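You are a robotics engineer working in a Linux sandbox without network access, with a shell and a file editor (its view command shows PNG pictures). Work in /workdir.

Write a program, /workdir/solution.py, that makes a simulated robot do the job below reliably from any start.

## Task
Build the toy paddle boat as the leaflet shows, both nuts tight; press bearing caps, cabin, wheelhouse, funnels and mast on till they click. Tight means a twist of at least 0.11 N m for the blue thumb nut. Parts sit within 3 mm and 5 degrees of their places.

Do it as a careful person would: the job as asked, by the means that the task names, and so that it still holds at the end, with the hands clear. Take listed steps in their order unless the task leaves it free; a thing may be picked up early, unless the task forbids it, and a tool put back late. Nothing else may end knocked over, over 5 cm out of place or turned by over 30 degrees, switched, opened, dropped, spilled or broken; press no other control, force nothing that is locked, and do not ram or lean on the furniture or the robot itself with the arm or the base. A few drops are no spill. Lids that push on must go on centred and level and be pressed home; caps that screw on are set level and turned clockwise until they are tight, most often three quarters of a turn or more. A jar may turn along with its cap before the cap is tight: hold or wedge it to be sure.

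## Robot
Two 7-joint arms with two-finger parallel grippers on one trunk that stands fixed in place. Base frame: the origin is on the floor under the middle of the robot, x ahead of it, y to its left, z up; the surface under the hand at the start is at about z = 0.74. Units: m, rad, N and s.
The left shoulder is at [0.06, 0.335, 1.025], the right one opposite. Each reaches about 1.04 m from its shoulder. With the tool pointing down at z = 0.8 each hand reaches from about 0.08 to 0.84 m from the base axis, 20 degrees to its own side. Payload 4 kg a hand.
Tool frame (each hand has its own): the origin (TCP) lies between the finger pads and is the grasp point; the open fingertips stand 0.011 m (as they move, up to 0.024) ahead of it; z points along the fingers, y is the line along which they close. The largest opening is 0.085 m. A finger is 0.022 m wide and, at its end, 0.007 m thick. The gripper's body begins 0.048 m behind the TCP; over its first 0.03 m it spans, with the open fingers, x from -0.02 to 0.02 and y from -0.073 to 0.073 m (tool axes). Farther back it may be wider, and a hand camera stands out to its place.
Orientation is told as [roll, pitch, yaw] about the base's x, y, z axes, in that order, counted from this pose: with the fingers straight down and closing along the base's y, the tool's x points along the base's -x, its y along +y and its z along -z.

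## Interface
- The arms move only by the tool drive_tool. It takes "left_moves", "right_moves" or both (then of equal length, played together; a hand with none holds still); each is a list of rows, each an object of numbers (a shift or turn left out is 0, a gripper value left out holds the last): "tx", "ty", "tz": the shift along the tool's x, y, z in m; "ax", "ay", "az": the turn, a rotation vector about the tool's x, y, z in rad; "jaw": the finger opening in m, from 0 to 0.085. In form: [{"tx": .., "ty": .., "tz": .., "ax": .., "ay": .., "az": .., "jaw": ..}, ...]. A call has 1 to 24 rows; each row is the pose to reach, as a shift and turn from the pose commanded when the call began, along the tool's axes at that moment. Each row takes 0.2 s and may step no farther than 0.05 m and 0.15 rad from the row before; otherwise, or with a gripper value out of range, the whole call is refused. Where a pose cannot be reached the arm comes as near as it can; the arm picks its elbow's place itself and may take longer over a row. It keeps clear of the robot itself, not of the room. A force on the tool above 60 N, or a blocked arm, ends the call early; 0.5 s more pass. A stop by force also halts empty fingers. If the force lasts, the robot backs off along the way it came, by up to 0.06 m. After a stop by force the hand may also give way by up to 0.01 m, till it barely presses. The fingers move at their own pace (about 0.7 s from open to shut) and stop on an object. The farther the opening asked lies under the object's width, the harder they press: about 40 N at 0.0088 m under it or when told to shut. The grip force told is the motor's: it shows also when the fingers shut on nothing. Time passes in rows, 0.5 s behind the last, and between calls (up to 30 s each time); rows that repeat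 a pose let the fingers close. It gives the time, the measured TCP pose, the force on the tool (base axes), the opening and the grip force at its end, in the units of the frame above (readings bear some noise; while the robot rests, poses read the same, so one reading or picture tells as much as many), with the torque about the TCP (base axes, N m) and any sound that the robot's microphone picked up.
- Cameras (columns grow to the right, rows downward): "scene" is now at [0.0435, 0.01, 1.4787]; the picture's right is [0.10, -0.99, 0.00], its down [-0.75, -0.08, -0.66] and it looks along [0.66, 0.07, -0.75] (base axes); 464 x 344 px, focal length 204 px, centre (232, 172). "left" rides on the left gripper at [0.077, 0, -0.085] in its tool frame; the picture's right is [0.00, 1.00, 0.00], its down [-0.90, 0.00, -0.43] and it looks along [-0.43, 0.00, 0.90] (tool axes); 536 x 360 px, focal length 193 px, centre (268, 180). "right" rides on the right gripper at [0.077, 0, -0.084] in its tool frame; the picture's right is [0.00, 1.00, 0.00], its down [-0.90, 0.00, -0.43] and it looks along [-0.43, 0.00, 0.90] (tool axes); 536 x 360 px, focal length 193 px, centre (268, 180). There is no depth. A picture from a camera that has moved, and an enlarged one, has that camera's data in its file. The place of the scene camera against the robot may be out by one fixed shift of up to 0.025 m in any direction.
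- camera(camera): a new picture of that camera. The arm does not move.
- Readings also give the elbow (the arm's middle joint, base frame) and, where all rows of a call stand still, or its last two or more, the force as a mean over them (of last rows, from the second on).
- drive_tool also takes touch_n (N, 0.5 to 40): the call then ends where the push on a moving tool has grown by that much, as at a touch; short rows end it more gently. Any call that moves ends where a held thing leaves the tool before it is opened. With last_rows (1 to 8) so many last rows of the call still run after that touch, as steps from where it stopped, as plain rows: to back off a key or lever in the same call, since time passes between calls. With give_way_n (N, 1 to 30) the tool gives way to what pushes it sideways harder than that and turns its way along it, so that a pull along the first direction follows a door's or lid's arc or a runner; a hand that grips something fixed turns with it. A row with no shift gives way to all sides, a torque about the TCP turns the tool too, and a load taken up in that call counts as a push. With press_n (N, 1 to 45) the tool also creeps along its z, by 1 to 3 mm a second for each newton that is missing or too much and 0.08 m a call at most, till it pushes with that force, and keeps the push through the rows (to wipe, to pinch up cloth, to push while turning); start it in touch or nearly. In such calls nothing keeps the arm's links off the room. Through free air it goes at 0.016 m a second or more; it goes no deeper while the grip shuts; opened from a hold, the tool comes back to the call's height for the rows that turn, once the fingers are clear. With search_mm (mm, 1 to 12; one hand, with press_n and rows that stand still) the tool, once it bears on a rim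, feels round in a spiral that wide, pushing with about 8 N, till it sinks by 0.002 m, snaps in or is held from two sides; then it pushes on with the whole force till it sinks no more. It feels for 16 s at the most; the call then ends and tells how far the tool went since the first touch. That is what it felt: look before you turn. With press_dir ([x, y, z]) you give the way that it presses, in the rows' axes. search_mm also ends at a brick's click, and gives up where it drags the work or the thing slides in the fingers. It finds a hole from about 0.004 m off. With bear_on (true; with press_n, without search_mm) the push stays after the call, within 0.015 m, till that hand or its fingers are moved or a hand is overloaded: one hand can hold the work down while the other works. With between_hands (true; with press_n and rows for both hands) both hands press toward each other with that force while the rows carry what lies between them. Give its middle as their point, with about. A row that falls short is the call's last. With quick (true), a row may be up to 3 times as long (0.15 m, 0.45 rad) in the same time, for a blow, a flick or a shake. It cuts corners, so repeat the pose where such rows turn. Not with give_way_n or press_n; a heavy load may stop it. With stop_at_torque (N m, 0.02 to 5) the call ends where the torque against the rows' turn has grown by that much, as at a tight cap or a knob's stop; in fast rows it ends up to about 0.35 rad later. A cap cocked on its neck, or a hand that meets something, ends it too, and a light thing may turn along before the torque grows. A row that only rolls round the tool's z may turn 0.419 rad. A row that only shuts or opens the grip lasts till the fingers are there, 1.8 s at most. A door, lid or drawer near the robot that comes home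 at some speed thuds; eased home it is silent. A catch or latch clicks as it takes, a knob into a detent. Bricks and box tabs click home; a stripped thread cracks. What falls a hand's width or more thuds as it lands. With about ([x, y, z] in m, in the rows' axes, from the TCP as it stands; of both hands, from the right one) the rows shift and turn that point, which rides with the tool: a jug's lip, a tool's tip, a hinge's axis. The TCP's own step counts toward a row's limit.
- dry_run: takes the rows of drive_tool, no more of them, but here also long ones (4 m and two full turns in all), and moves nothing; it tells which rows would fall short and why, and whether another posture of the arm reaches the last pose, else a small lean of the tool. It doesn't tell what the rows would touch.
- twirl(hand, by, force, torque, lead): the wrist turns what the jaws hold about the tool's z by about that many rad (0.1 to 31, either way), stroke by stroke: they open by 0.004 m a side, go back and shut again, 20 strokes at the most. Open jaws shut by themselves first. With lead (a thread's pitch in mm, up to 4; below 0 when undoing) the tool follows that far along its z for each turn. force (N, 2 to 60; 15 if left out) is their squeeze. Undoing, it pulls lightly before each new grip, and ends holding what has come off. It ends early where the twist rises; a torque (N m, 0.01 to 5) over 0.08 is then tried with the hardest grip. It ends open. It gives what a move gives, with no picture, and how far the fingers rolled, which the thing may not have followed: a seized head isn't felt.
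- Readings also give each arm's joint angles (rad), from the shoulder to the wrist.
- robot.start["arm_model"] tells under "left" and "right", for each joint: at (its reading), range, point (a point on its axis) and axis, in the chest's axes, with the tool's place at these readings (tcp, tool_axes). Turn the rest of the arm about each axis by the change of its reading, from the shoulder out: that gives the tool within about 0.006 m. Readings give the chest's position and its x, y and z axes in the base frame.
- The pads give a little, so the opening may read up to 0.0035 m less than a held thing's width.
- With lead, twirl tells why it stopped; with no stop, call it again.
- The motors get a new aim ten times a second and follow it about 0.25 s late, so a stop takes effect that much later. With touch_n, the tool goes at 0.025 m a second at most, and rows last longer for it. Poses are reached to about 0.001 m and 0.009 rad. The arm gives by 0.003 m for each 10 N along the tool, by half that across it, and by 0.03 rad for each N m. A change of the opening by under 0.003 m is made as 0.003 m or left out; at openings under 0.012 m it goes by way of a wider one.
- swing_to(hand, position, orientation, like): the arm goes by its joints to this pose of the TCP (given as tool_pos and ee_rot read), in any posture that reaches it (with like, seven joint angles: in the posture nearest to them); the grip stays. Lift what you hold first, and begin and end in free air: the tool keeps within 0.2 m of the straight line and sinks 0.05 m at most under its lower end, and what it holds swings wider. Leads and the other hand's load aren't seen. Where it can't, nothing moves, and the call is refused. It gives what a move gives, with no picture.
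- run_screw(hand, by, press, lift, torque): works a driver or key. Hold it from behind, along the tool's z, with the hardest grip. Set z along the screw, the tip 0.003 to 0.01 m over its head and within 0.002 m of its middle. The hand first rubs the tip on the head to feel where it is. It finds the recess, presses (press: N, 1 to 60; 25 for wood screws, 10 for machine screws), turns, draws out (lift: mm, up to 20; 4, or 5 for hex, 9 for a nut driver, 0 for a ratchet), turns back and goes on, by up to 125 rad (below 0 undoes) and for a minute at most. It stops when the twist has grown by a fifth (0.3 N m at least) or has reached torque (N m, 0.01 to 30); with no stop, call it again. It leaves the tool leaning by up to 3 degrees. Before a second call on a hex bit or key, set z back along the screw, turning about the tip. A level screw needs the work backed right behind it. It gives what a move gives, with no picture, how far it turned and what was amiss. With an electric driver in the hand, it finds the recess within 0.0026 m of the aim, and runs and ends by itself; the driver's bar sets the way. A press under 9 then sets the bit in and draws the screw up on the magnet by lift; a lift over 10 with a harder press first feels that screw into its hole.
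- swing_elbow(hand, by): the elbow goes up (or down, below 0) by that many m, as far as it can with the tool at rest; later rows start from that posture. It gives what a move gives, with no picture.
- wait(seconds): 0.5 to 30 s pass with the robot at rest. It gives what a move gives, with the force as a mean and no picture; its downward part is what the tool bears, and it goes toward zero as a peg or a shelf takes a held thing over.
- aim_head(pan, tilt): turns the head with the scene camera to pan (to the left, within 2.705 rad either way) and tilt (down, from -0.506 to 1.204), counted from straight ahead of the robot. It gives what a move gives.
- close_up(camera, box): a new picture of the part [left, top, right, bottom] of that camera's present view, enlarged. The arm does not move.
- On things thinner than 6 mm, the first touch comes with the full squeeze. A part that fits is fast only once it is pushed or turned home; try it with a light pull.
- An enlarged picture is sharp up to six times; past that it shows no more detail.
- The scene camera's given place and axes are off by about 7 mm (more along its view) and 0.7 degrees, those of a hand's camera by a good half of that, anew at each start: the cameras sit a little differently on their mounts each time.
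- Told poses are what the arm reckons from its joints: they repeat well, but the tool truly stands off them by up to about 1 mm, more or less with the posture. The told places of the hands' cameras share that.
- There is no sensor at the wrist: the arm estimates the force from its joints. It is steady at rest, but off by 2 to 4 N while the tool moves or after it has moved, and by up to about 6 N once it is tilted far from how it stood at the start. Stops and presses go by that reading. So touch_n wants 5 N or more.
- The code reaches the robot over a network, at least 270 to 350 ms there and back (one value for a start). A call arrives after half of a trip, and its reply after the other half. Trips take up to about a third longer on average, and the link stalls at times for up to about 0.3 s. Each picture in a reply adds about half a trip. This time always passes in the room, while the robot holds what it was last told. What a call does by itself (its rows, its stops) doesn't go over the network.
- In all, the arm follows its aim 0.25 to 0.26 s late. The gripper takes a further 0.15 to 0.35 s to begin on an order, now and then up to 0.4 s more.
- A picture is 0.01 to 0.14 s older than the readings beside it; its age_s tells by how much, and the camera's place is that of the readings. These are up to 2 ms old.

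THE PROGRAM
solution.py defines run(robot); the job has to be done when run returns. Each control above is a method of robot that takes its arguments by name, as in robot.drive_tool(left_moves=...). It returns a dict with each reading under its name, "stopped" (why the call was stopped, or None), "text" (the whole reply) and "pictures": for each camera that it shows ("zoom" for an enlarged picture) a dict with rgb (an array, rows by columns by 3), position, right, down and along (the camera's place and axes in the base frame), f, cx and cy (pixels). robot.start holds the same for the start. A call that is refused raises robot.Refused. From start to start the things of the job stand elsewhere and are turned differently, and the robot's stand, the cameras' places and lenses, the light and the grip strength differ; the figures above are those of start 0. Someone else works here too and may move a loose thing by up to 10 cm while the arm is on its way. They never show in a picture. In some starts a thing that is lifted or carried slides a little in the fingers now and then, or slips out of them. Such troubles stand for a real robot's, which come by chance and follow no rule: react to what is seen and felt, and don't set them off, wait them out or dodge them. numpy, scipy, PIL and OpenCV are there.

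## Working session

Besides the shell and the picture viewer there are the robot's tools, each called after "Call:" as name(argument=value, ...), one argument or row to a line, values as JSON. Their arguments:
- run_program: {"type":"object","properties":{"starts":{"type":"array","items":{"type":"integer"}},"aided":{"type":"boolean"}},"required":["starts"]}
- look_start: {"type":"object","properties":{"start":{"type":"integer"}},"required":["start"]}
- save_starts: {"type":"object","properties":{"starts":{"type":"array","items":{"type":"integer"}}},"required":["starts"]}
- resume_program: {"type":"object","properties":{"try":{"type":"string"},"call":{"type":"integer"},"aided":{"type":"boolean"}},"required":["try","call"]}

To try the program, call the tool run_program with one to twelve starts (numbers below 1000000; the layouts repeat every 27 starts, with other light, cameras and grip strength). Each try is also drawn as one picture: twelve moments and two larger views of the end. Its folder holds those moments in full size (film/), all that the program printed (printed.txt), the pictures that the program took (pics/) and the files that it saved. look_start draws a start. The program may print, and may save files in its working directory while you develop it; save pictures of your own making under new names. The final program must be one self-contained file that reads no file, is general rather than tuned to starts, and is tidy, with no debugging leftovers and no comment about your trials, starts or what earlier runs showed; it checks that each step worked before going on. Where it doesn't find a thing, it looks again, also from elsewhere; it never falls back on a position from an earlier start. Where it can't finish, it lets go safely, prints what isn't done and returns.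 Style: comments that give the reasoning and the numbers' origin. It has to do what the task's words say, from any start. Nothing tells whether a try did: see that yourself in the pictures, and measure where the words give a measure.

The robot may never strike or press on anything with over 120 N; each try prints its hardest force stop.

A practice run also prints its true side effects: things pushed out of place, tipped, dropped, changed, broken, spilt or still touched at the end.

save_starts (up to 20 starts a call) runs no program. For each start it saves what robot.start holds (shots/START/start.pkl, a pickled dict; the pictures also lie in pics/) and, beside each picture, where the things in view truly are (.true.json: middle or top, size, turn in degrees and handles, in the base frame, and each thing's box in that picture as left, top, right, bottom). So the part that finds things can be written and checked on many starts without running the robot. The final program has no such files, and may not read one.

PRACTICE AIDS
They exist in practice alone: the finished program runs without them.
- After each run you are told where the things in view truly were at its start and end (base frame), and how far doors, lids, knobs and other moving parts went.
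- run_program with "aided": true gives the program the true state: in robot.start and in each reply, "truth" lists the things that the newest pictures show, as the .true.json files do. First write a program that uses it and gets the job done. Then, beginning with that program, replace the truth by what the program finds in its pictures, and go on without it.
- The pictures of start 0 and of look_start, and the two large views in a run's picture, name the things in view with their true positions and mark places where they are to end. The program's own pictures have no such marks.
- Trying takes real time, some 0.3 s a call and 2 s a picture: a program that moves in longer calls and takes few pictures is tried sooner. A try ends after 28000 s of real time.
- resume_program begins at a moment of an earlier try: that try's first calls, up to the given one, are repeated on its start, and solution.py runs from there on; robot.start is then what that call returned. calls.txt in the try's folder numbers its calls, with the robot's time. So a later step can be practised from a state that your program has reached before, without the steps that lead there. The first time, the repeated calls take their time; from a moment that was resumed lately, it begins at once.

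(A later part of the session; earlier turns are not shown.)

```bash
cd /workdir && cat src/00_head.py src/10_geometry.py src/20_parts.py
```

```text
"""Builds the toy paddle boat of the leaflet with two arms and their hand cameras.

The program knows the shape of each part of the kit and finds it by fitting that shape to the
edges in a picture. It calibrates both cameras on the fingers, looks the table over and then
takes the leaflet's steps in order. Each part is measured in the fingers and against the part it
goes on, eased over its peg by touch, and then pressed till it clicks, twirled till it is tight or
seen to lie in its place. After a mishap it looks everything over again, stands up what has fallen
and repeats the step.

Lengths are in mm, angles in rad and forces in N; a pose is a 4 x 4 matrix in the base frame.
"""
from collections import namedtuple
from copy import copy
from functools import cached_property
from itertools import product

import cv2
import numpy as np
from scipy.ndimage import gaussian_filter1d
from scipy.spatial import cKDTree
from scipy.spatial.transform import Rotation

UP = np.array([0.0, 0.0, 1.0])


# ---------------------------------------------------------------- poses

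def pose(at=(0, 0, 0), turn=(0, 0, 0)):
    """A 4 x 4 pose from a place and a rotation vector."""
    T = np.eye(4)
    T[:3, :3] = Rotation.from_rotvec(turn).as_matrix()
    T[:3, 3] = at
    return T


def flat(x=0.0, y=0.0, z=0.0, yaw=0.0):
    """An upright pose."""
    return pose((x, y, z), (0, 0, yaw))


def inv(T):
    out = np.eye(4)
    out[:3, :3] = T[:3, :3].T
    out[:3, 3] = -T[:3, :3].T @ T[:3, 3]
    return out


def apply(T, points):
    return np.asarray(points, float) @ T[:3, :3].T + T[:3, 3]


def turn_of(T):
    return Rotation.from_matrix(T[:3, :3]).as_rotvec()


def yaw_of(T):
    return np.arctan2(T[1, 0], T[0, 0])


def wrap(angle):
    return (angle + np.pi) % (2 * np.pi) - np.pi


def norm(v):
    return np.linalg.norm(v, axis=-1)


def unit(v):
    v = np.asarray(v, float)
    return v / np.maximum(norm(v), 1e-12)[..., None]


def shifted(T, by):
    """The pose T moved by a vector in base axes."""
    return pose(by) @ T


# ---------------------------------------------------------------- shapes

def rectangle(length, width, x=0.0, y=0.0):
    return np.array([[-1, -1], [1, -1], [1, 1], [-1, 1]]) * [length / 2, width / 2] + [x, y]


class Shape:
    """What a camera and a gripper need to know of a rigid thing.

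    edges:  rows of point, tangent, the normals of the two faces that meet there, and whether
            they meet in a crease (if not, the edge shows only as an outline)
    skin:   rows of point, normal and paint, spread over the surface
    solids: convex pieces, as rows of planes, which hide what lies behind them
    """

    def __init__(self, spacing=1.5):
        self.edges, self.skin, self.solids = np.zeros((0, 13)), np.zeros((0, 7)), []
        self.edge_step, self.skin_step = spacing, 2 * spacing

    @cached_property
    def cloud(self):
        """Points all over the finished shape, to keep the hand clear of."""
        return np.vstack([self.edges[:, :3], self.skin[:, :3]])

    @cached_property
    def middle(self):
        return (self.cloud.min(0) + self.cloud.max(0)) / 2

    def _edge(self, points, tangent, first, second, crease):
        rows = [np.broadcast_to(a, points.shape) for a in (points, tangent, first, second)]
        self.edges = np.vstack([self.edges, np.column_stack(rows + [np.full(len(points), float(crease))])])

    def _line(self, a, b, first, second, crease=True):
        count = max(1, round(norm(b - a) / self.edge_step + 0.013))
        self._edge(a + np.outer((np.arange(count) + 0.5) / count, b - a), unit(b - a), first, second, crease)

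    def _skin(self, points, normals, paint):
        rows = np.column_stack([points, np.broadcast_to(normals, points.shape), np.full(len(points), paint)])
        self.skin = np.vstack([self.skin, rows])

    def _spread(self, low, high):
        count = max(1, round((high - low) / self.skin_step))
        return low + (high - low) * (np.arange(count) + 0.5) / count

    def solid(self, outline, low, high):
        """A convex piece over a counter-clockwise outline that only hides things."""
        outline = np.asarray(outline, float)
        side = unit(np.roll(outline, -1, 0) - outline) @ [[0, -1], [1, 0]]
        planes = np.column_stack([side, np.zeros(len(side)), (side * outline).sum(1)])
        self.solids.append(np.vstack([planes, [0, 0, 1, high], [0, 0, -1, -low]]))
        return self

    def wall(self, outline, low, high, paint, inward=False, rounded=False):
        """The upright faces along an outline, facing out of it or into it; a rounded top has no crease."""
        corners = np.column_stack([outline, np.zeros(len(outline))])
        along = np.roll(corners, -1, 0) - corners
        facing = np.cross(unit(along), UP) * (-1 if inward else 1)
        for k, (a, d, n) in enumerate(zip(corners, along, facing)):
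            self._line(a + high * UP, a + d + high * UP, n, UP, not rounded)
            self._line(a + low * UP, a + d + low * UP, n, -UP)
            self._line(a + low * UP, a + high * UP, n, facing[k - 1], n @ facing[k - 1] < 0.5)
            s, z = np.meshgrid(self._spread(0, norm(d)), self._spread(low, high))
            self._skin(a + np.outer(s, unit(d)) + np.outer(z, UP), n, paint)
        return self

    def face(self, outline, z, paint, normal=UP):
        outline = np.asarray(outline, np.float32)
        (x0, y0), (x1, y1) = outline.min(0), outline.max(0)
        inside = [(x, y, z) for x in self._spread(x0, x1) for y in self._spread(y0, y1)
                  if cv2.pointPolygonTest(outline, (float(x), float(y)), False) > 0]
        self._skin(np.array(inside), normal, paint)
        return self

    def prism(self, outline, low, high, paint, rounded=False):
        self.wall(outline, low, high, paint, rounded=rounded).solid(outline, low, high)
        return self.face(outline, high, paint).face(outline, low, paint, -UP)

    def turned(self, profile, paint, x=0.0, y=0.0, solid=True):
        """A body of revolution; the profile's (radius, height) pairs run up its outside."""
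        profile = np.asarray(profile, float)
        step = np.diff(profile, axis=0)
        facing = unit(step) @ [[0, -1], [1, 0]]
        count = 8 * int(np.clip(round(profile[:, 0].max() / 2 + 0.013), 3, 10))
        angle = (np.arange(count) + 0.5) * 2 * np.pi / count

        def spin(r, z, angles=angle):
            return np.column_stack([r * np.cos(angles), r * np.sin(angles), np.full(len(angles), z)])

        for k in range(1, len(profile) - 1):
            self._edge(spin(*profile[k]) + [x, y, 0], spin(1, 0, angle + np.pi / 2), spin(*facing[k - 1]),
                       spin(*facing[k]), facing[k - 1] @ facing[k] < 0.85)
        for start, d, n in zip(profile, step, facing):
            for r, z in start + np.outer(self._spread(0, norm(d)), unit(d)):
                around = np.linspace(0, 2 * np.pi, max(3, round(2 * np.pi * r / self.skin_step)), False)
                self._skin(spin(r, z, around) + [x, y, 0], spin(*n, around), paint)
            if abs(d[1]) > 1.2:
                lines = max(1, round(norm(d) / self.edge_step + 0.013))
                for r, z in start + np.outer((np.arange(lines) + 0.5) / lines, d):
                    self._edge(spin(r, z) + [x, y, 0], spin(*unit(d)), spin(*n, angle - np.pi / count),
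                               spin(*n, angle + np.pi / count), False)
            if solid and d[1] > 0:
                sides = spin(*n, np.arange(16) * np.pi / 8)
                planes = np.column_stack([sides, n @ start * 0.985 + 0.015 * n[1] * start[1] + sides @ [x, y, 0]])
                self.solids.append(np.vstack([planes, [0, 0, 1, start[1] + d[1]], [0, 0, -1, -start[1]]]))
        return self

    def peg(self, radius, low, high, paint, x=0.0, y=0.0, chamfer=0.0):
        top = [(radius, high - chamfer), (radius - chamfer, high)] if chamfer else [(radius, high)]
        return self.turned([(0, low), (radius, low)] + top + [(0, high)], paint, x, y)

    def socket(self, radius, x=0.0, z=0.0):
        """The mouth of a hole in the underside."""
        return self.turned([(radius - 1, z - 0.1), (radius, z - 0.1), (radius, z + 0.1)], ANY, x, solid=False)

    def add(self, other, T=np.eye(4), solids_only=False):
        """Take in another shape that stands at pose T."""
        R, at = T[:3, :3], T[:3, 3]
        self.solids += [np.column_stack([s[:, :3] @ R.T, s[:, 3] + s[:, :3] @ R.T @ at]) for s in other.solids]
        if not solids_only:
            edges, skin = other.edges.copy(), other.skin.copy()
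            edges[:, :12] = (edges[:, :12].reshape(-1, 3) @ R.T).reshape(-1, 12)
            skin[:, :6] = (skin[:, :6].reshape(-1, 3) @ R.T).reshape(-1, 6)
            edges[:, :3] += at
            skin[:, :3] += at
            self.edges, self.skin = np.vstack([self.edges, edges]), np.vstack([self.skin, skin])
        return self

    def hides(self, points, eye, margin=-0.15):
        """Which points lie behind this shape, grown by margin, as seen from eye."""
        if not self.solids or not len(points):
            return np.zeros(len(points), bool)
        planes = np.vstack(self.solids).astype(np.float32)
        first = np.cumsum([0] + [len(s) for s in self.solids[:-1]])
        out = points.astype(np.float32) @ planes[:, :3].T - planes[:, 3] - np.float32(margin)
        rate = (eye - points).astype(np.float32) @ planes[:, :3].T
        rate[np.abs(rate) < 1e-6] = 1e-6
        t = -out / rate
        enter = np.maximum.reduceat(np.where(rate < 0, t, 0), first, axis=1)
        leave = np.minimum.reduceat(np.where(rate > 0, t, 1), first, axis=1)
        return (np.maximum(enter, 0) < np.minimum(leave, 1)).any(1)

    def edges_seen(self, eye):
        """Indices of the edge rows that show from eye."""
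        e = self.edges
        view = eye - e[:, :3]
        first, second = (view * e[:, 6:9]).sum(1) > 0, (view * e[:, 9:12]).sum(1) > 0
        rows = np.flatnonzero((first != second) | (first & second & (e[:, 12] > 0)))
        return rows[~self.hides(e[rows, :3], eye)]


# ---------------------------------------------------------------- the kit

# All sizes of the kit were measured in enlarged pictures from three sides. A part's origin is
# the middle of its underside and its x points to the bow; the hull shares the deck's origin.
PAINTS = RED, ORANGE, YELLOW, CREAM, WHITE, BLUE, BLACK, GREEN, PURPLE, STEEL, ANY = range(11)

PLAN = np.array([(-104.5, -48), (50.5, -48), (70.6, -42), (88.5, -27), (104.5, 0),
                 (88.5, 27), (70.6, 42), (50.5, 48), (-104.5, 48)])
RIM, FLOOR, DECK_TOP, CABIN_TOP = 38.0, 4.0, 3.7, 34.0
STUDS = (36.7, -89.7)
AXLE_X, ARM_Y = -141.95, 35.0
BLOCK_X = -33.6


def hull_shape():
    side = unit(np.roll(PLAN, -1, 0) - PLAN) @ [[0, -1], [1, 0]]
    before = np.roll(side, 1, 0)
    inner = PLAN - 2.9 * (side + before) / (1 + (side * before).sum(1))[:, None]
    s = Shape().wall(PLAN, 0, RIM, RED).wall(inner, FLOOR, RIM, RED, inward=True)
    s.solid(PLAN, 0, FLOOR).face(inner, FLOOR, RED)
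    for k in range(len(PLAN)):
        s.solid([PLAN[k - 1], PLAN[k], inner[k], inner[k - 1]], 0, RIM)
    for x in STUDS:
        s.peg(6, FLOOR, RIM, RED, x).peg(3, RIM, 53.9, WHITE, x, chamfer=0.6)
    s.wall(rectangle(43.2, 37.2, -45.5), FLOOR, 10.9, RED, inward=True)
    s.wall(rectangle(47.8, 41.8, -45.5), FLOOR, 10.9, RED)
    for sign in (-1, 1):
        s.turned([(14.7, FLOOR), (14.7, 9.9), (12.5, 9.9), (12.5, FLOOR)], RED, 4.6, 22 * sign, solid=False)
        y = ARM_Y * sign
        for a, b in ((-159.5, AXLE_X - 3.75), (AXLE_X + 3.75, -104.5)):
            s.prism(rectangle(b - a, 11.8, (a + b) / 2, y), 14.4, 37.8, RED)
        s.solid(rectangle(9.5, 12.2, AXLE_X, y), 14.4, 28)
        for x in (AXLE_X - 10, AXLE_X + 10):
            s.peg(2.15, 37.8, 43.2, RED, x, y)
    return s


def deck_shape():
    s = Shape().prism(PLAN, 0, DECK_TOP, CREAM).prism(rectangle(61.9, 45.9, BLOCK_X), DECK_TOP, 13.6, CREAM)
    for x in STUDS:
        s.turned([(4.5, DECK_TOP), (3.5, DECK_TOP), (3.5, 2.7)], ANY, x, solid=False)
    for y in (-31, 31):
        s.peg(3.9, DECK_TOP, 11.8, CREAM, 15.5, y, chamfer=0.8)
    return s.peg(7, DECK_TOP, 14.5, CREAM, 72.7, chamfer=0.8)


def wheel_shape():
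    """The wheel lying on its rims; the paddles only hide things, for they may stand at any angle."""
    half = Shape().peg(26.9, 21.5, 24.2, YELLOW).peg(7, 24.2, 27.3, YELLOW).peg(3, 27.3, 39.7, WHITE)
    core = Shape().peg(21, 0, 21.5, YELLOW)
    core.solids = Shape().peg(26, 0, 21.5, YELLOW).solids
    core.edges = core.edges[:0]
    half.add(core)
    return Shape().add(half, pose((0, 0, 26.6), (np.pi / 2, 0, 0))).add(half, pose((0, 0, 26.6), (-np.pi / 2, 0, 0)))


def cabin_shape():
    s = Shape().prism(rectangle(67.9, 51.9), 0, CABIN_TOP, WHITE)
    s.prism(rectangle(13.6, 15.6, 17), CABIN_TOP, 42, WHITE)
    porthole = Shape().turned([(4.9, -0.1), (4.9, 0.1), (0, 0.1)], ANY, solid=False)
    for sign in (-1, 1):
        s.peg(5.95, CABIN_TOP, 43, WHITE, -21.2, 14.1 * sign, chamfer=0.8)
        for x in (-20.3, -0.2, 19.9):
            s.add(porthole, pose((x, 25.95 * sign, 17.9), (-sign * np.pi / 2, 0, 0)))
    return s


def wheelhouse_shape():
    s = Shape().prism(rectangle(25.9, 32), 0, 24.8, BLUE).prism(rectangle(31.9, 37.9, 1), 24.8, 27, WHITE)
    return s.peg(3, 27, 35, WHITE, -3, chamfer=0.6)


def sailor_shape(paint):
    s = Shape().turned([(0, 0), (8.7, 0), (8.7, 10.5), (8, 18.6), (3.9, 21.4)], paint)
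    s.turned([(3.9, 21.4), (6.9, 26.1), (6.9, 31.3)], ANY)
    return s.turned([(6.9, 31.3), (8, 31.3), (8, 34.3), (0, 35.5)], WHITE)


def ring_shape():
    s = Shape().turned([(9.4, 0), (14, 0), (17, 3), (17, 6.9), (14, 9.9), (9.4, 9.9), (7.5, 8), (7.5, 1.9),
                        (9.4, 0)], ORANGE, solid=False)
    for angle in np.arange(12) * np.pi / 6:
        s.add(Shape().solid(rectangle(6, 7, 11.5), 0, 9), flat(0, 0, 0, angle))
    return s


def funnel_shape():
    s = Shape().turned([(0, 0), (9.4, 0), (9.4, 30)], RED)
    return s.turned([(9.4, 30), (10.4, 30), (10.4, 37.9), (6.3, 37.9), (6.3, 36.9)], BLACK)


def mast_shape():
    s = Shape().turned([(0, 0), (9.1, 0), (9.1, 8.5), (3.85, 12.6), (3.85, 38.7)], YELLOW)
    return s.turned([(3.85, 38.7), (6, 41.8), (6, 44.8), (4, 46.9), (0, 46.9)], GREEN)


SHAPES = {
    "hull": hull_shape(),
    "weight": Shape().turned([(0, 0), (11, 0), (12, 1), (12, 19), (11, 20), (0, 20)], STEEL),
    "float": Shape().prism(rectangle(41.4, 35.5), 0.3, 27.6, ORANGE),
    "wheel": wheel_shape(),
    "cap": Shape().prism(rectangle(29.5, 11.25), 0.37, 11.63, BLACK, rounded=True),
    "deck": deck_shape(),
    "nut": Shape().turned([(0, 0), (10.7, 0), (10.7, 12.7), (9.6, 16.7), (0, 18)], BLUE).socket(3.4),
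    "purple sailor": sailor_shape(PURPLE),
    "green sailor": sailor_shape(GREEN),
    "ring": ring_shape(),
    "cabin": cabin_shape(),
    "wheelhouse": wheelhouse_shape(),
    "funnel": funnel_shape(),
    "mast": mast_shape(),
}

# Only its groove and its holes tell which way up a cap lies; they are too soft to measure by.
MARKED_CAP = (Shape().prism(rectangle(29.7, 11.6), 0.2, 7.3, BLACK).socket(2.7, -10, 0.2).socket(2.7, 10, 0.2)
              .prism(rectangle(29.3, 11.1), 7.3, 11.63, BLACK, rounded=True))

# The leaflet is an A3 sheet that leans back by 0.48 rad; its origin is the middle of its foot.
LEAFLET = Shape(6).add(Shape(6).prism(rectangle(300, 420, 150), -1, 0, ANY), pose(turn=(0, 0.48 - np.pi / 2, 0)))


# ---------------------------------------------------------------- the gripper

def tip_ahead(width):
    """How far the fingertips stand ahead of the TCP: they swing on a 36.9 x 43.6 mm link."""
    return 10.9 + np.sqrt(36.9 ** 2 + 43.6 ** 2 - (36.9 - (85.4 - width) / 2) ** 2) - 43.6


def pads_shape(width):
    """The finger pads in the tool frame: 22 x 37.5 mm with round tips, rubber on a grey plate."""
    angle = np.linspace(0, np.pi / 2, 5)
    corner = np.column_stack([6.2 + 4.8 * np.cos(angle), 4.8 * np.sin(angle) - 4.8])
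    outline = np.vstack([[(-11, -37.45), (11, -37.45)], corner, corner[::-1] * [-1, 1]])
    pad = Shape().wall(outline, -1.55, 0, BLACK).wall(outline, -6.6, -1.55, ANY).solid(outline, -6.6, 0)
    pad.solid(rectangle(27, 40, 0, -61.5), -14, -1)
    T = pose((0, width / 2 + 0.05, tip_ahead(width)), (np.pi / 2, 0, 0))
    return Shape().add(pad, T).add(pad, flat(0, 0, 0, np.pi) @ T)


def gripper_boxes(width):
    """Boxes (low corner, high corner) in the tool frame that hold the whole hand."""
    y, z = width / 2, tip_ahead(width)
    finger = [((-11, y, z - 38), (11, y + 7, z - 3)),           # pad
              ((-9, y, z - 3), (9, y + 7, z)),                  # its round tip
              ((-8, y + 7, z - 38), (8, y + 13, z - 7)),        # bracket
              ((-14, y, z - 56), (14, y + 18, z - 37)),         # knuckle
              ((-14, y + 18, z - 58), (14, y + 32, z - 42)),    # end of the outer link
              ((-20, 0, -100), (20, 73, z - 56))]               # links
    boxes = finger + [((x0, -y1, z0), (x1, -y0, z1)) for (x0, y0, z0), (x1, y1, z1) in finger]
    boxes += [((-20, -40, -80), (20, 40, -48)),                 # palm
              ((-42, -45, -135), (42, 45, -75)),                # body
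              ((-50, -52, -330), (75, 52, -130)),               # wrist
              ((56, -24, -125), (108, 24, -70))]                # camera
    return np.array(boxes, float)


def gripper_shape(width):
    """The hand as its own camera sees it, as something that hides the view."""
    s, y, z = Shape(), width / 2, tip_ahead(width)
    for low, high in gripper_boxes(width)[:4]:
        s.solid(rectangle(*(high - low)[:2], *((high + low) / 2)[:2]), low[2], high[2])
    links = [(-58, 4), (z - 46, y + 1), (z - 47, y + 31), (z - 58, y + 33), (-75, 60), (-100, 60), (-100, 4)]
    s.add(Shape().solid(cv2.convexHull(np.float32(links))[:, 0], -19, 19), pose(turn=(0, -np.pi / 2, 0)))
    return Shape().add(s).add(s, flat(yaw=np.pi)).solid(rectangle(40, 60), -100, -53)
```

```bash
cd /workdir && cat src/30_vision.py src/40_find.py
```

```text
# ---------------------------------------------------------------- pictures

class Picture:
    """A hand camera's picture with the camera's pose and the hand that blocks part of it."""

    def __init__(self, data, camera, tool, width, table_tint=None):
        self.rgb = data["rgb"].astype(np.float32)
        self.f, self.centre = data["f"], np.array([data["cx"], data["cy"]]) - 0.5
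        self.size = np.array(self.rgb.shape[1::-1])
        self.camera, self.eye = camera, camera[:3, 3]
        self.tool, self.width = tool, width
        self.hand = Shape().add(gripper_shape(width), tool)
        self.table_tint = table_tint
        self._slopes = {}

    @cached_property
    def paints(self):
        return paint_map(self)

    def project(self, points):
        q = (points - self.eye) @ self.camera[:3, :3]
        return q[..., :2] / np.maximum(q[..., 2:], 1.0) * self.f + self.centre

    def on_level(self, pixels, z):
        """Where the rays through these pixels meet the level z."""
        q = (np.asarray(pixels, float) - self.centre) / self.f
        rays = np.concatenate([q, np.ones_like(q[..., :1])], -1) @ self.camera[:3, :3].T
        return self.eye + rays * (z - self.eye[2]) / np.minimum(rays[..., 2:], -1e-3)

    def inside(self, pixels, border=3):
        return ((pixels >= border) & (pixels < self.size - 1 - border)).all(-1)

    def scale(self, point):
        """Pixels to the millimetre at a point."""
        return self.f / max((point - self.eye) @ self.camera[:3, 2], 1.0)

    def flow(self, points):
        """How the pixels of these points move as the points do (n x 2 x 3)."""
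        q = (points - self.eye) @ self.camera[:3, :3]
        R = self.camera[:3, :3].T
        return (R[:2] - (q[:, :2] / q[:, 2:])[:, :, None] * R[2]) * (self.f / q[:, 2])[:, None, None]

    def edges(self, shape, T, blockers=None, margin=0.6):
        """The edge points of a shape at pose T that show here, their pixels and their normals."""
        rows = shape.edges[shape.edges_seen(apply(inv(T), self.eye))]
        points = apply(T, rows[:, :3])
        keep = self.inside(self.project(points))
        for other in blockers if blockers is not None else [self.hand]:
            keep[keep] = ~other.hides(points[keep], self.eye, margin)
        points, tangents = points[keep], rows[keep, 3:6] @ T[:3, :3].T
        along = np.einsum("nij,nj->ni", self.flow(points), tangents)
        keep = norm(along) > 0.25 * norm(self.flow(points)[:, 0])     # not edges seen end-on
        return points[keep], self.project(points[keep]), unit(along[keep]) @ [[0, 1], [-1, 0]]

    def slopes(self, blur):
        """The colour gradient's products xx, xy, yy, scaled so that a step reads as its height."""
        blur = round(max(blur, 0.8), 1)
        if blur not in self._slopes:
            soft = cv2.GaussianBlur(self.rgb, (0, 0), blur)
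            gx, gy = (cv2.Sobel(soft, -1, *d, scale=blur * 2.5 / 8) for d in ((1, 0), (0, 1)))
            self._slopes[blur] = np.dstack([(gx * gx).sum(2), (gx * gy).sum(2), (gy * gy).sum(2)])
        return self._slopes[blur]

    def edge_score(self, pixels, normals, blur):
        """0 to 1: how clearly the picture has an edge of the right direction at each pixel."""
        index = np.clip(np.rint(pixels).astype(int), 0, self.size - 1)
        xx, xy, yy = np.moveaxis(self.slopes(blur)[index[..., 1], index[..., 0]], -1, 0)
        nx, ny = normals.T.astype(np.float32)
        across = xx * (nx * nx) + xy * (2 * nx * ny) + yy * (ny * ny)
        step = np.maximum(np.sqrt(np.maximum(across, 0)) - np.sqrt(np.maximum(xx + yy - across, 0)), 0)
        return step / (step + 25) * self.inside(pixels, 0)

    def profiles(self, pixels, normals, reach):
        """Edges along each normal: the offsets tried, and each peak's strength and exact offset."""
        offsets = np.arange(-np.ceil(reach), np.ceil(reach) + 0.1, 0.5)
        line = pixels[:, None] + offsets[:, None] * normals[:, None]
        sideways = (normals @ [[0, 1], [-1, 0]])[:, None]
        colours = sum(cv2.remap(self.rgb, (line + k * sideways).astype(np.float32), None, cv2.INTER_LINEAR,
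                                borderMode=cv2.BORDER_REPLICATE) for k in (-1.5, 0, 1.5)) / 3
        slope = 2 * norm(gaussian_filter1d(colours, 1.6, axis=1, order=1, mode="nearest"))
        before, here, after = slope[:, :-2], slope[:, 1:-1], slope[:, 2:]
        fine = 0.25 * (before - after) / np.minimum(before - 2 * here + after, -1e-6)
        return here * ((here > before) & (here >= after)), offsets[1:-1] + np.clip(fine, -0.5, 0.5)


class Guess:
    """A pose and its covariance: shifts (mm) of the pose's origin, then turns (rad), in base axes."""

    def __init__(self, T, spread, axes=np.eye(3)):
        self.T = T
        spread = np.asarray(spread, float)
        both = np.kron(np.eye(2), axes)
        self.cov = both @ (np.diag(spread ** 2) if spread.ndim == 1 else spread) @ both.T
        self.support = 0.0

    @property
    def at(self):
        return self.T[:3, 3]

    def moved(self, step):
        T = pose(turn=step[3:]) @ self.T
        T[:3, 3] = self.at + step[:3]
        return T


def edge_match(shape, T, shifts, picture, blockers, step):
    """How well the picture's edges suit the shape at T moved by each shift; step is how far off it may be."""
    points, _, normals = picture.edges(shape, T, blockers)
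    if len(points) < 12:
        return np.zeros(len(shifts))
    every = max(1, len(points) // (150 if len(shifts) < 500 else 80))
    pixels = picture.project(points[::every] + shifts[:, None])
    return picture.edge_score(pixels, normals[::every], 0.6 * step * picture.scale(T[:3, 3])).mean(1)


def hunt(shape, poses, shifts, picture, blockers=None, step=1.0):
    """Of these poses, each moved by each shift, the one that suits the picture's edges best."""
    best = (0.0, poses[0])
    for T in poses:
        scores = edge_match(shape, T, shifts, picture, blockers, step)
        best = max(best, (scores.max(), shifted(T, shifts[scores.argmax()])), key=lambda b: b[0])
    return best[1]


def grid(*axes):
    """All shifts within (reach, step) along x, y and, if given, z."""
    axes = list(axes) + [(0, 1)] * (3 - len(axes))
    spans = [np.arange(-np.floor(r / s), np.floor(r / s) + 1) * s for r, s in axes]
    return np.stack(np.meshgrid(*spans), -1).reshape(-1, 3)


def align(views, guess, start, capture):
    """Pull the edges of (shape, picture, blockers) views onto the pictures' edges.

    The search narrows from capture (mm) to about a pixel. Returns the step from the guess, the
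    information that the pictures gave and the share of edge points that found their edge.
    """
    step = np.r_[start[:3, 3] - guess.at, turn_of(start @ inv(guess.T))]
    prior = np.linalg.inv(guess.cov)
    for narrow in (1.0, 0.5, 0.0):
        T, lines = guess.moved(step), []
        for shape, picture, blockers in views:
            points, pixels, normals = picture.edges(shape, T, blockers)
            if len(points) < 12:
                continue
            width = max(1.5, capture * narrow * picture.scale(points.mean(0)))
            push = np.einsum("ni,nij->nj", normals, picture.flow(points))
            jacobian = np.hstack([push, np.cross(points - T[:3, 3], push)])
            lines.append((jacobian, width) + picture.profiles(pixels, normals, 3 * width + 1))
        if not lines:
            return step, np.zeros((6, 6)), 0.0
        here = step.copy()
        for tighten in (1.0, 1.0, 0.8, 0.65, 0.5):
            information, pull, found = np.zeros((6, 6)), np.zeros(6), []
            for jacobian, width, strength, offsets in lines:
                off = offsets - (jacobian @ (step - here))[:, None]
                sigma = max(1.2, width * tighten)
                pick = (np.arange(len(off)), (strength ** 0.7 * np.exp(-0.5 * (off / sigma) ** 2)).argmax(1))
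                clear = strength[pick] ** 2 / (strength[pick] ** 2 + 6 ** 2)     # 6 levels/px: well over the grain
                weight = clear / (1 + (off[pick] / (0.6 * sigma)) ** 2) / 1.5 ** 2
                information += jacobian.T @ (jacobian * weight[:, None])
                pull += jacobian.T @ (weight * off[pick])
                found.append((np.abs(off[pick]) < 1.3) & (strength[pick] > 3.5))
            step = step + np.linalg.solve(information + prior, pull - prior @ step)
    return step, information, np.concatenate(found).mean()


def refine(shape, guess, picture, blockers=None, start=None, capture=0.8):
    """A better guess of a shape's pose from one more picture."""
    points = picture.edges(shape, guess.T, blockers)[0]
    if len(points) < 12:
        return Guess(guess.T, guess.cov)
    # The camera's pose is good to 0.12 mm and 1 mrad. Distance shows only as size, and an
    # outline is good to some 0.04 mm a side, so small things tell their distance poorly.
    ray = points.mean(0) - picture.eye
    size = 3 * points.std(0).max()
    noise = np.diag([0.12 ** 2] * 3 + [0.001 ** 2] * 3)
    noise[:3, :3] += np.outer(ray, ray) * (0.08 / size) ** 2
    loose = Guess(guess.T, guess.cov + noise)
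    step, information, support = align([(shape, picture, blockers)], loose, guess.T if start is None else start,
                                       capture)
    gain = guess.cov @ np.linalg.inv(loose.cov)
    known = np.linalg.solve(np.eye(6) + information @ noise, information)
    better = Guess(guess.moved(gain @ step), np.linalg.inv(np.linalg.inv(guess.cov) + known))
    better.support = support
    return better


# ---------------------------------------------------------------- finding things

TABLE_Z = 740.0
WORK_AREA = np.array([[515, -560], [1090, 660]])     # the table's top as far as a part can be

# How many there are; the paint that gives it away, with that patch's height and size; the turn
# after which it looks the same again (0: round); and its rank: a piece of a large thing can pass
# for a small thing, so where two claim one place the lower rank wins.
Kind = namedtuple("Kind", "count paint height size period rank")
KINDS = {
    "hull": Kind(1, RED, 20, 110, 2 * np.pi, 0),
    "deck": Kind(1, CREAM, 6, 110, 2 * np.pi, 1),
    "wheel": Kind(1, YELLOW, 40, 50, np.pi, 2),
    "cabin": Kind(1, WHITE, 30, 55, 2 * np.pi, 2),
    "float": Kind(1, ORANGE, 22, 40, np.pi, 3),
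    "ring": Kind(1, ORANGE, 8, 45, 0, 3),
    "wheelhouse": Kind(1, WHITE, 27, 32, 2 * np.pi, 3),
    "funnel": Kind(2, BLACK, 35, 24, 0, 4),
    "nut": Kind(2, BLUE, 12, 20, 0, 4),
    "mast": Kind(1, YELLOW, 10, 16, 0, 4),
    "purple sailor": Kind(1, PURPLE, 12, 12, 0, 4),
    "green sailor": Kind(1, GREEN, 12, 12, 0, 4),
    "cap": Kind(2, BLACK, 9, 18, np.pi, 4),
    "weight": Kind(2, STEEL, 20, 24, 0, 5),
}


def paint_map(picture):
    """The paint of each pixel (ANY where it is none of the kit's).

    Light and colour cast are taken out by comparing with the table, which fills most of a
    view. The limits lie midway between the hues and strengths measured on the parts.
    """
    logs = np.log(cv2.GaussianBlur(picture.rgb, (0, 0), 0.8) + 8)
    tint = logs[..., ::2] - logs[..., 1:2]
    pixels = np.stack(np.meshgrid(*(np.arange(2, n, 5) for n in picture.size)), -1).reshape(-1, 2)
    ground = picture.on_level(pixels, TABLE_Z)
    keep = ((ground[:, :2] > WORK_AREA[0]) & (ground[:, :2] < WORK_AREA[1])).all(1)
    keep[keep] = ~picture.hand.hides(ground[keep], picture.eye)
    u, v = pixels[keep if keep.sum() > 50 else slice(None)].T
    table = picture.table_tint if picture.table_tint is not None else np.median(tint[v, u], 0)
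    for radius in (0.15, 0.08, 0.06):
        near = norm(tint[v, u] - table) < radius
        if near.sum() > 30:
            table = tint[v, u][near].mean(0)
    picture.table_tint = table
    level = np.median(logs[v, u][near] if near.sum() > 30 else logs[v, u], 0)
    a, b = np.moveaxis(tint - table, -1, 0)
    hue, strength, bright = np.degrees(np.arctan2(b, a)), np.hypot(a, b), (logs - level).max(2)
    paints = np.full(hue.shape, ANY, np.uint8)
    paints[(strength < 0.18) & (bright > min(0.17, np.log(258) - level.min() - 0.02))] = WHITE
    paints[(strength < 0.35) & (bright < -0.5)] = BLACK
    paints[(hue > -80) & (hue < -35) & (strength > 0.17) & (bright > -0.25)] = CREAM
    for paint, low, high, least in ((RED, -27, 15, 0.45), (ORANGE, -69, -27, 0.5), (YELLOW, -100, -69, 0.45),
                                    (GREEN, -170, -105, 0.22), (BLUE, 105, 165, 0.24), (PURPLE, 30, 90, 0.22)):
        paints[(hue > low) & (hue < high) & (strength > least)] = paint
    return paints


def spots(picture, paint, height, size):
    """Where on the table something of this paint and size may stand, likeliest first."""
    if paint == STEEL:      # it mirrors the room and has no colour: go by the round edge of its top
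        corners = picture.on_level(picture.size * np.array([[0, 0], [0, 1], [1, 0], [1, 1]]), TABLE_Z + height)
        low = np.maximum(corners[:, :2].min(0), WORK_AREA[0])
        high = np.minimum(corners[:, :2].max(0), WORK_AREA[1])
        if (high - low).min() < size:
            return np.zeros((0, 3))
        ground = np.stack(np.meshgrid(*map(np.arange, low, high), [TABLE_Z + height]), -1)[:, :, 0]
        above = cv2.remap(picture.rgb, picture.project(ground).astype(np.float32), None, cv2.INTER_LINEAR)
        gx, gy = (cv2.Sobel(cv2.GaussianBlur(above, (0, 0), 1), -1, *d) / 3 for d in ((1, 0), (0, 1)))
        heat = 0
        for angle in np.arange(24) * np.pi / 12:
            c, s = np.cos(angle), np.sin(angle)
            step = np.maximum(norm(gx * c + gy * s) - norm(gx * s - gy * c), 0)
            heat += np.roll(step / (step + 25) / 24, np.rint(-11.5 * np.array([s, c])).astype(int), (0, 1))
        span, least = size, 0.25
    else:
        span = size * picture.f / (picture.eye[2] - TABLE_Z - height)
        heat, least = cv2.GaussianBlur((picture.paints == paint).astype(np.float32), (0, 0), 0.3 * span), 0.2
    window = np.ones((int(span / 2) | 1,) * 2, np.uint8)
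    v, u = np.nonzero((heat > least) & (heat == cv2.dilate(heat, window)))
    order = np.argsort(-heat[v, u])
    v, u = v[order], u[order]
    places = ground[v, u] if paint == STEEL else picture.on_level(np.column_stack([u, v]), TABLE_Z + height)
    kept = []
    for place in places[((places[:, :2] > WORK_AREA[0]) & (places[:, :2] < WORK_AREA[1])).all(1)]:
        if all(norm(place - other) > size / 2 for other in kept):
            kept.append(place)
    return np.array(kept).reshape(-1, 3)


def likeness(shape, paint, T, picture, blockers):
    """How well a picture bears out a shape at pose T, by its edges and its paints: 0 to 1.

    None if too little of it, or of the paint that gives it away, would show here to tell.
    """
    eye = apply(inv(T), picture.eye)
    _, pixels, normals = picture.edges(shape, T, blockers, margin=2.0)     # a neighbour's outline is no proof
    if len(pixels) < 0.55 * len(shape.edges_seen(eye)):
        return None
    scores = picture.edge_score(pixels, normals, 0.5 * picture.scale(T[:3, 3]))
    # A real thing has edges all round; a shadow or a corner of something else has a weak side.
    around = np.argsort(np.arctan2(*(pixels - pixels.mean(0)).T))
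    score = (scores.mean() + min(scores[side].mean() for side in np.array_split(around, 5))) / 2
    skin = shape.skin[shape.skin[:, 6] != ANY]
    skin = skin[::1 + len(skin) // 1500]
    facing = (unit(eye - skin[:, :3]) * skin[:, 3:6]).sum(1)
    points = apply(T, skin[:, :3])
    shown = (facing > 0.3) & picture.inside(picture.project(points))
    shown[shown] = ~shape.hides(skin[shown, :3], eye)
    for other in blockers:
        shown[shown] = ~other.hides(points[shown], picture.eye)
    u, v = np.rint(picture.project(points[shown])).astype(int).T
    wanted, seen, facing = skin[shown, 6], picture.paints[v, u], facing[shown]
    if facing[wanted == paint if paint is not None else ...].sum() < 4:     # under 36 mm2
        return None
    # Pale paints in the shade look like the table, and steel looks like whatever it mirrors.
    right = (seen == wanted) | (np.isin(wanted, (WHITE, CREAM, STEEL)) & np.isin(seen, (WHITE, CREAM, ANY)))
    for each in np.unique(wanted):
        weight = facing * (wanted == each)
        if each == paint or weight.sum() > 0.25 * facing.sum():
            score *= min(1.0, (right * weight).sum() / weight.sum() / 0.6) ** 2
    return score


def settle(shape, period, T, picture, blockers, reach, any_heading=False):
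    """The pose on the table, within reach of T, that suits the picture best."""
    radius = norm(shape.edges[:, :2]).max()
    step = max(1.2, radius / 22, 0.8 / picture.scale(T[:3, 3]))
    if period and any_heading:
        poses = [T @ flat(yaw=turn) for turn in np.linspace(0, period, int(period * radius / (2.5 * step)), False)]
        T = hunt(shape, poses, grid((reach, 1.5 * step), (reach, 1.5 * step)), picture, blockers, 1.5 * step)
        reach = 2 * step
    poses = [T @ flat(yaw=k * step / radius) for k in (range(-2, 3) if period else [0])]
    T = hunt(shape, poses, grid((reach, step), (reach, step)), picture, blockers, step)
    guess = Guess(T, [3, 3, 0.3, 1e-4, 1e-4, 0.08 if period else 1e-4])
    return guess.moved(align([(shape, picture, blockers)], guess, T, step)[0])


def find_leaflet(pictures):
    """The leaflet's pose, from its long straight edges in wide pictures of the table's far side."""
    best = (-1.0, None)
    shifts = grid((150, 6), (260, 6))
    for yaw in np.arange(-0.6, 0.61, 0.03):
        T, scores = flat(940, 50, TABLE_Z, yaw), 0
        for picture in pictures:
            points, _, normals = picture.edges(LEAFLET, T)
            scores += picture.edge_score(picture.project(points + shifts[:, None]), normals, 1.5).sum(1)
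        best = max(best, (scores.max(), shifted(T, shifts[scores.argmax()])), key=lambda b: b[0])
    return best[1]


class Thing:
    """Something that stands on the table."""

    def __init__(self, kind, shape, T, score=1.0):
        self.kind, self.shape, self.T, self.score = kind, shape, T, score

    @property
    def at(self):
        return self.T[:3, 3]

    @property
    def points(self):
        return apply(self.T, self.shape.cloud)

    @property
    def body(self):
        return Shape().add(self.shape, self.T, solids_only=True)

    def overlaps(self, other):
        outlines = (cv2.convexHull(t.points[:, :2].astype(np.float32)) for t in (self, other))
        return cv2.intersectConvexConvex(*outlines)[0] > 25


class Table:
    """All that has been seen on the table. The boat counts as one thing, the hull."""
    SURE = 0.23     # parts score 0.4 to 0.7, dull steel down to 0.25, the bare table under 0.1

    def __init__(self, leaflet):
        self.leaflet = Thing("leaflet", LEAFLET, leaflet)
        self.things = []
        self.shapes = dict(SHAPES)
        self.left = {kind: KINDS[kind].count for kind in KINDS}

    def of_kind(self, kind):
        """The things of a kind that are still to be fitted, as far as they have been found."""
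        return sorted((t for t in self.things if t.kind == kind), key=lambda t: -t.score)[:self.left[kind]]

    def points(self, but=None):
        """Points all over the things, and one far off so that there always is one."""
        return np.vstack([t.points for t in self.things if t is not but] + [(0, 0, TABLE_Z)])

    def blockers(self, picture, near, things):
        """What may stand between the camera and a place."""
        around = [t.body for t in things if norm(t.at - near) < 120 + norm(t.shape.cloud).max()]
        return [picture.hand, self.leaflet.body] + around

    def mark(self, kind):
        """The paint that gives a kind away, with that patch's height and size."""
        if kind == "hull" and not self.left["deck"]:
            return CREAM, RIM, KINDS[kind].size
        return KINDS[kind].paint, KINDS[kind].height, KINDS[kind].size

    def judge(self, thing, picture, reach, any_heading=False):
        """The thing as this picture shows it near its place, or None if the picture can't tell."""
        if not picture.inside(picture.project(thing.points)).any():
            return None

        def blockers(guess):
            return self.blockers(picture, guess.at, [t for t in self.things if t is not thing and not t.overlaps(guess)])

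        seen = copy(thing)
        seen.T = settle(thing.shape, KINDS[thing.kind].period, thing.T, picture, blockers(thing), reach, any_heading)
        seen.score = likeness(thing.shape, self.mark(thing.kind)[0], seen.T, picture, blockers(seen))
        return None if seen.score is None else seen

    def update(self, picture, kinds=KINDS):
        """Drop what the picture no longer shows, then explain whatever else it does show."""
        for thing in list(self.things):
            seen = self.judge(thing, picture, 4) if thing.kind in kinds else None
            if seen and seen.score < 0.7 * self.SURE:
                self.things.remove(thing)
            elif seen and seen.score > 0.9 * thing.score:
                thing.T, thing.score = seen.T, seen.score
        for kind in (k for k in KINDS if k in kinds and self.left[k]):
            paint, height, size = self.mark(kind)
            places = spots(picture, paint, height, size)
            known = [t.body for t in self.things if t.kind == kind or KINDS[t.kind].rank < KINDS[kind].rank]
            for blocker in [picture.hand, self.leaflet.body] + known:
                places = places[~blocker.hides(places, picture.eye, margin=2.0)]
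            for thing in self.of_kind(kind):    # a ring doesn't hide its own middle
                places = places[norm(places[:, :2] - thing.at[:2]) > size / 4]
            for x, y, _ in places[:5]:
                seen = self.judge(Thing(kind, self.shapes[kind], flat(x, y, TABLE_Z)), picture, 8 + size / 4, True)
                if seen and seen.score > self.SURE and not seen.overlaps(self.leaflet):
                    rivals = [t for t in self.things if t.overlaps(seen)]
                    if all((KINDS[kind].rank, -seen.score) < (KINDS[t.kind].rank, -t.score) for t in rivals):
                        self.things = [t for t in self.things if t not in rivals] + [seen]
        for kind in KINDS:      # more than the kit has: the clearly weaker ones are shadows
            least = 0.8 * min((t.score for t in self.of_kind(kind)), default=np.inf)
            self.things = [t for t in self.things if t.kind != kind or t.score >= least]
```

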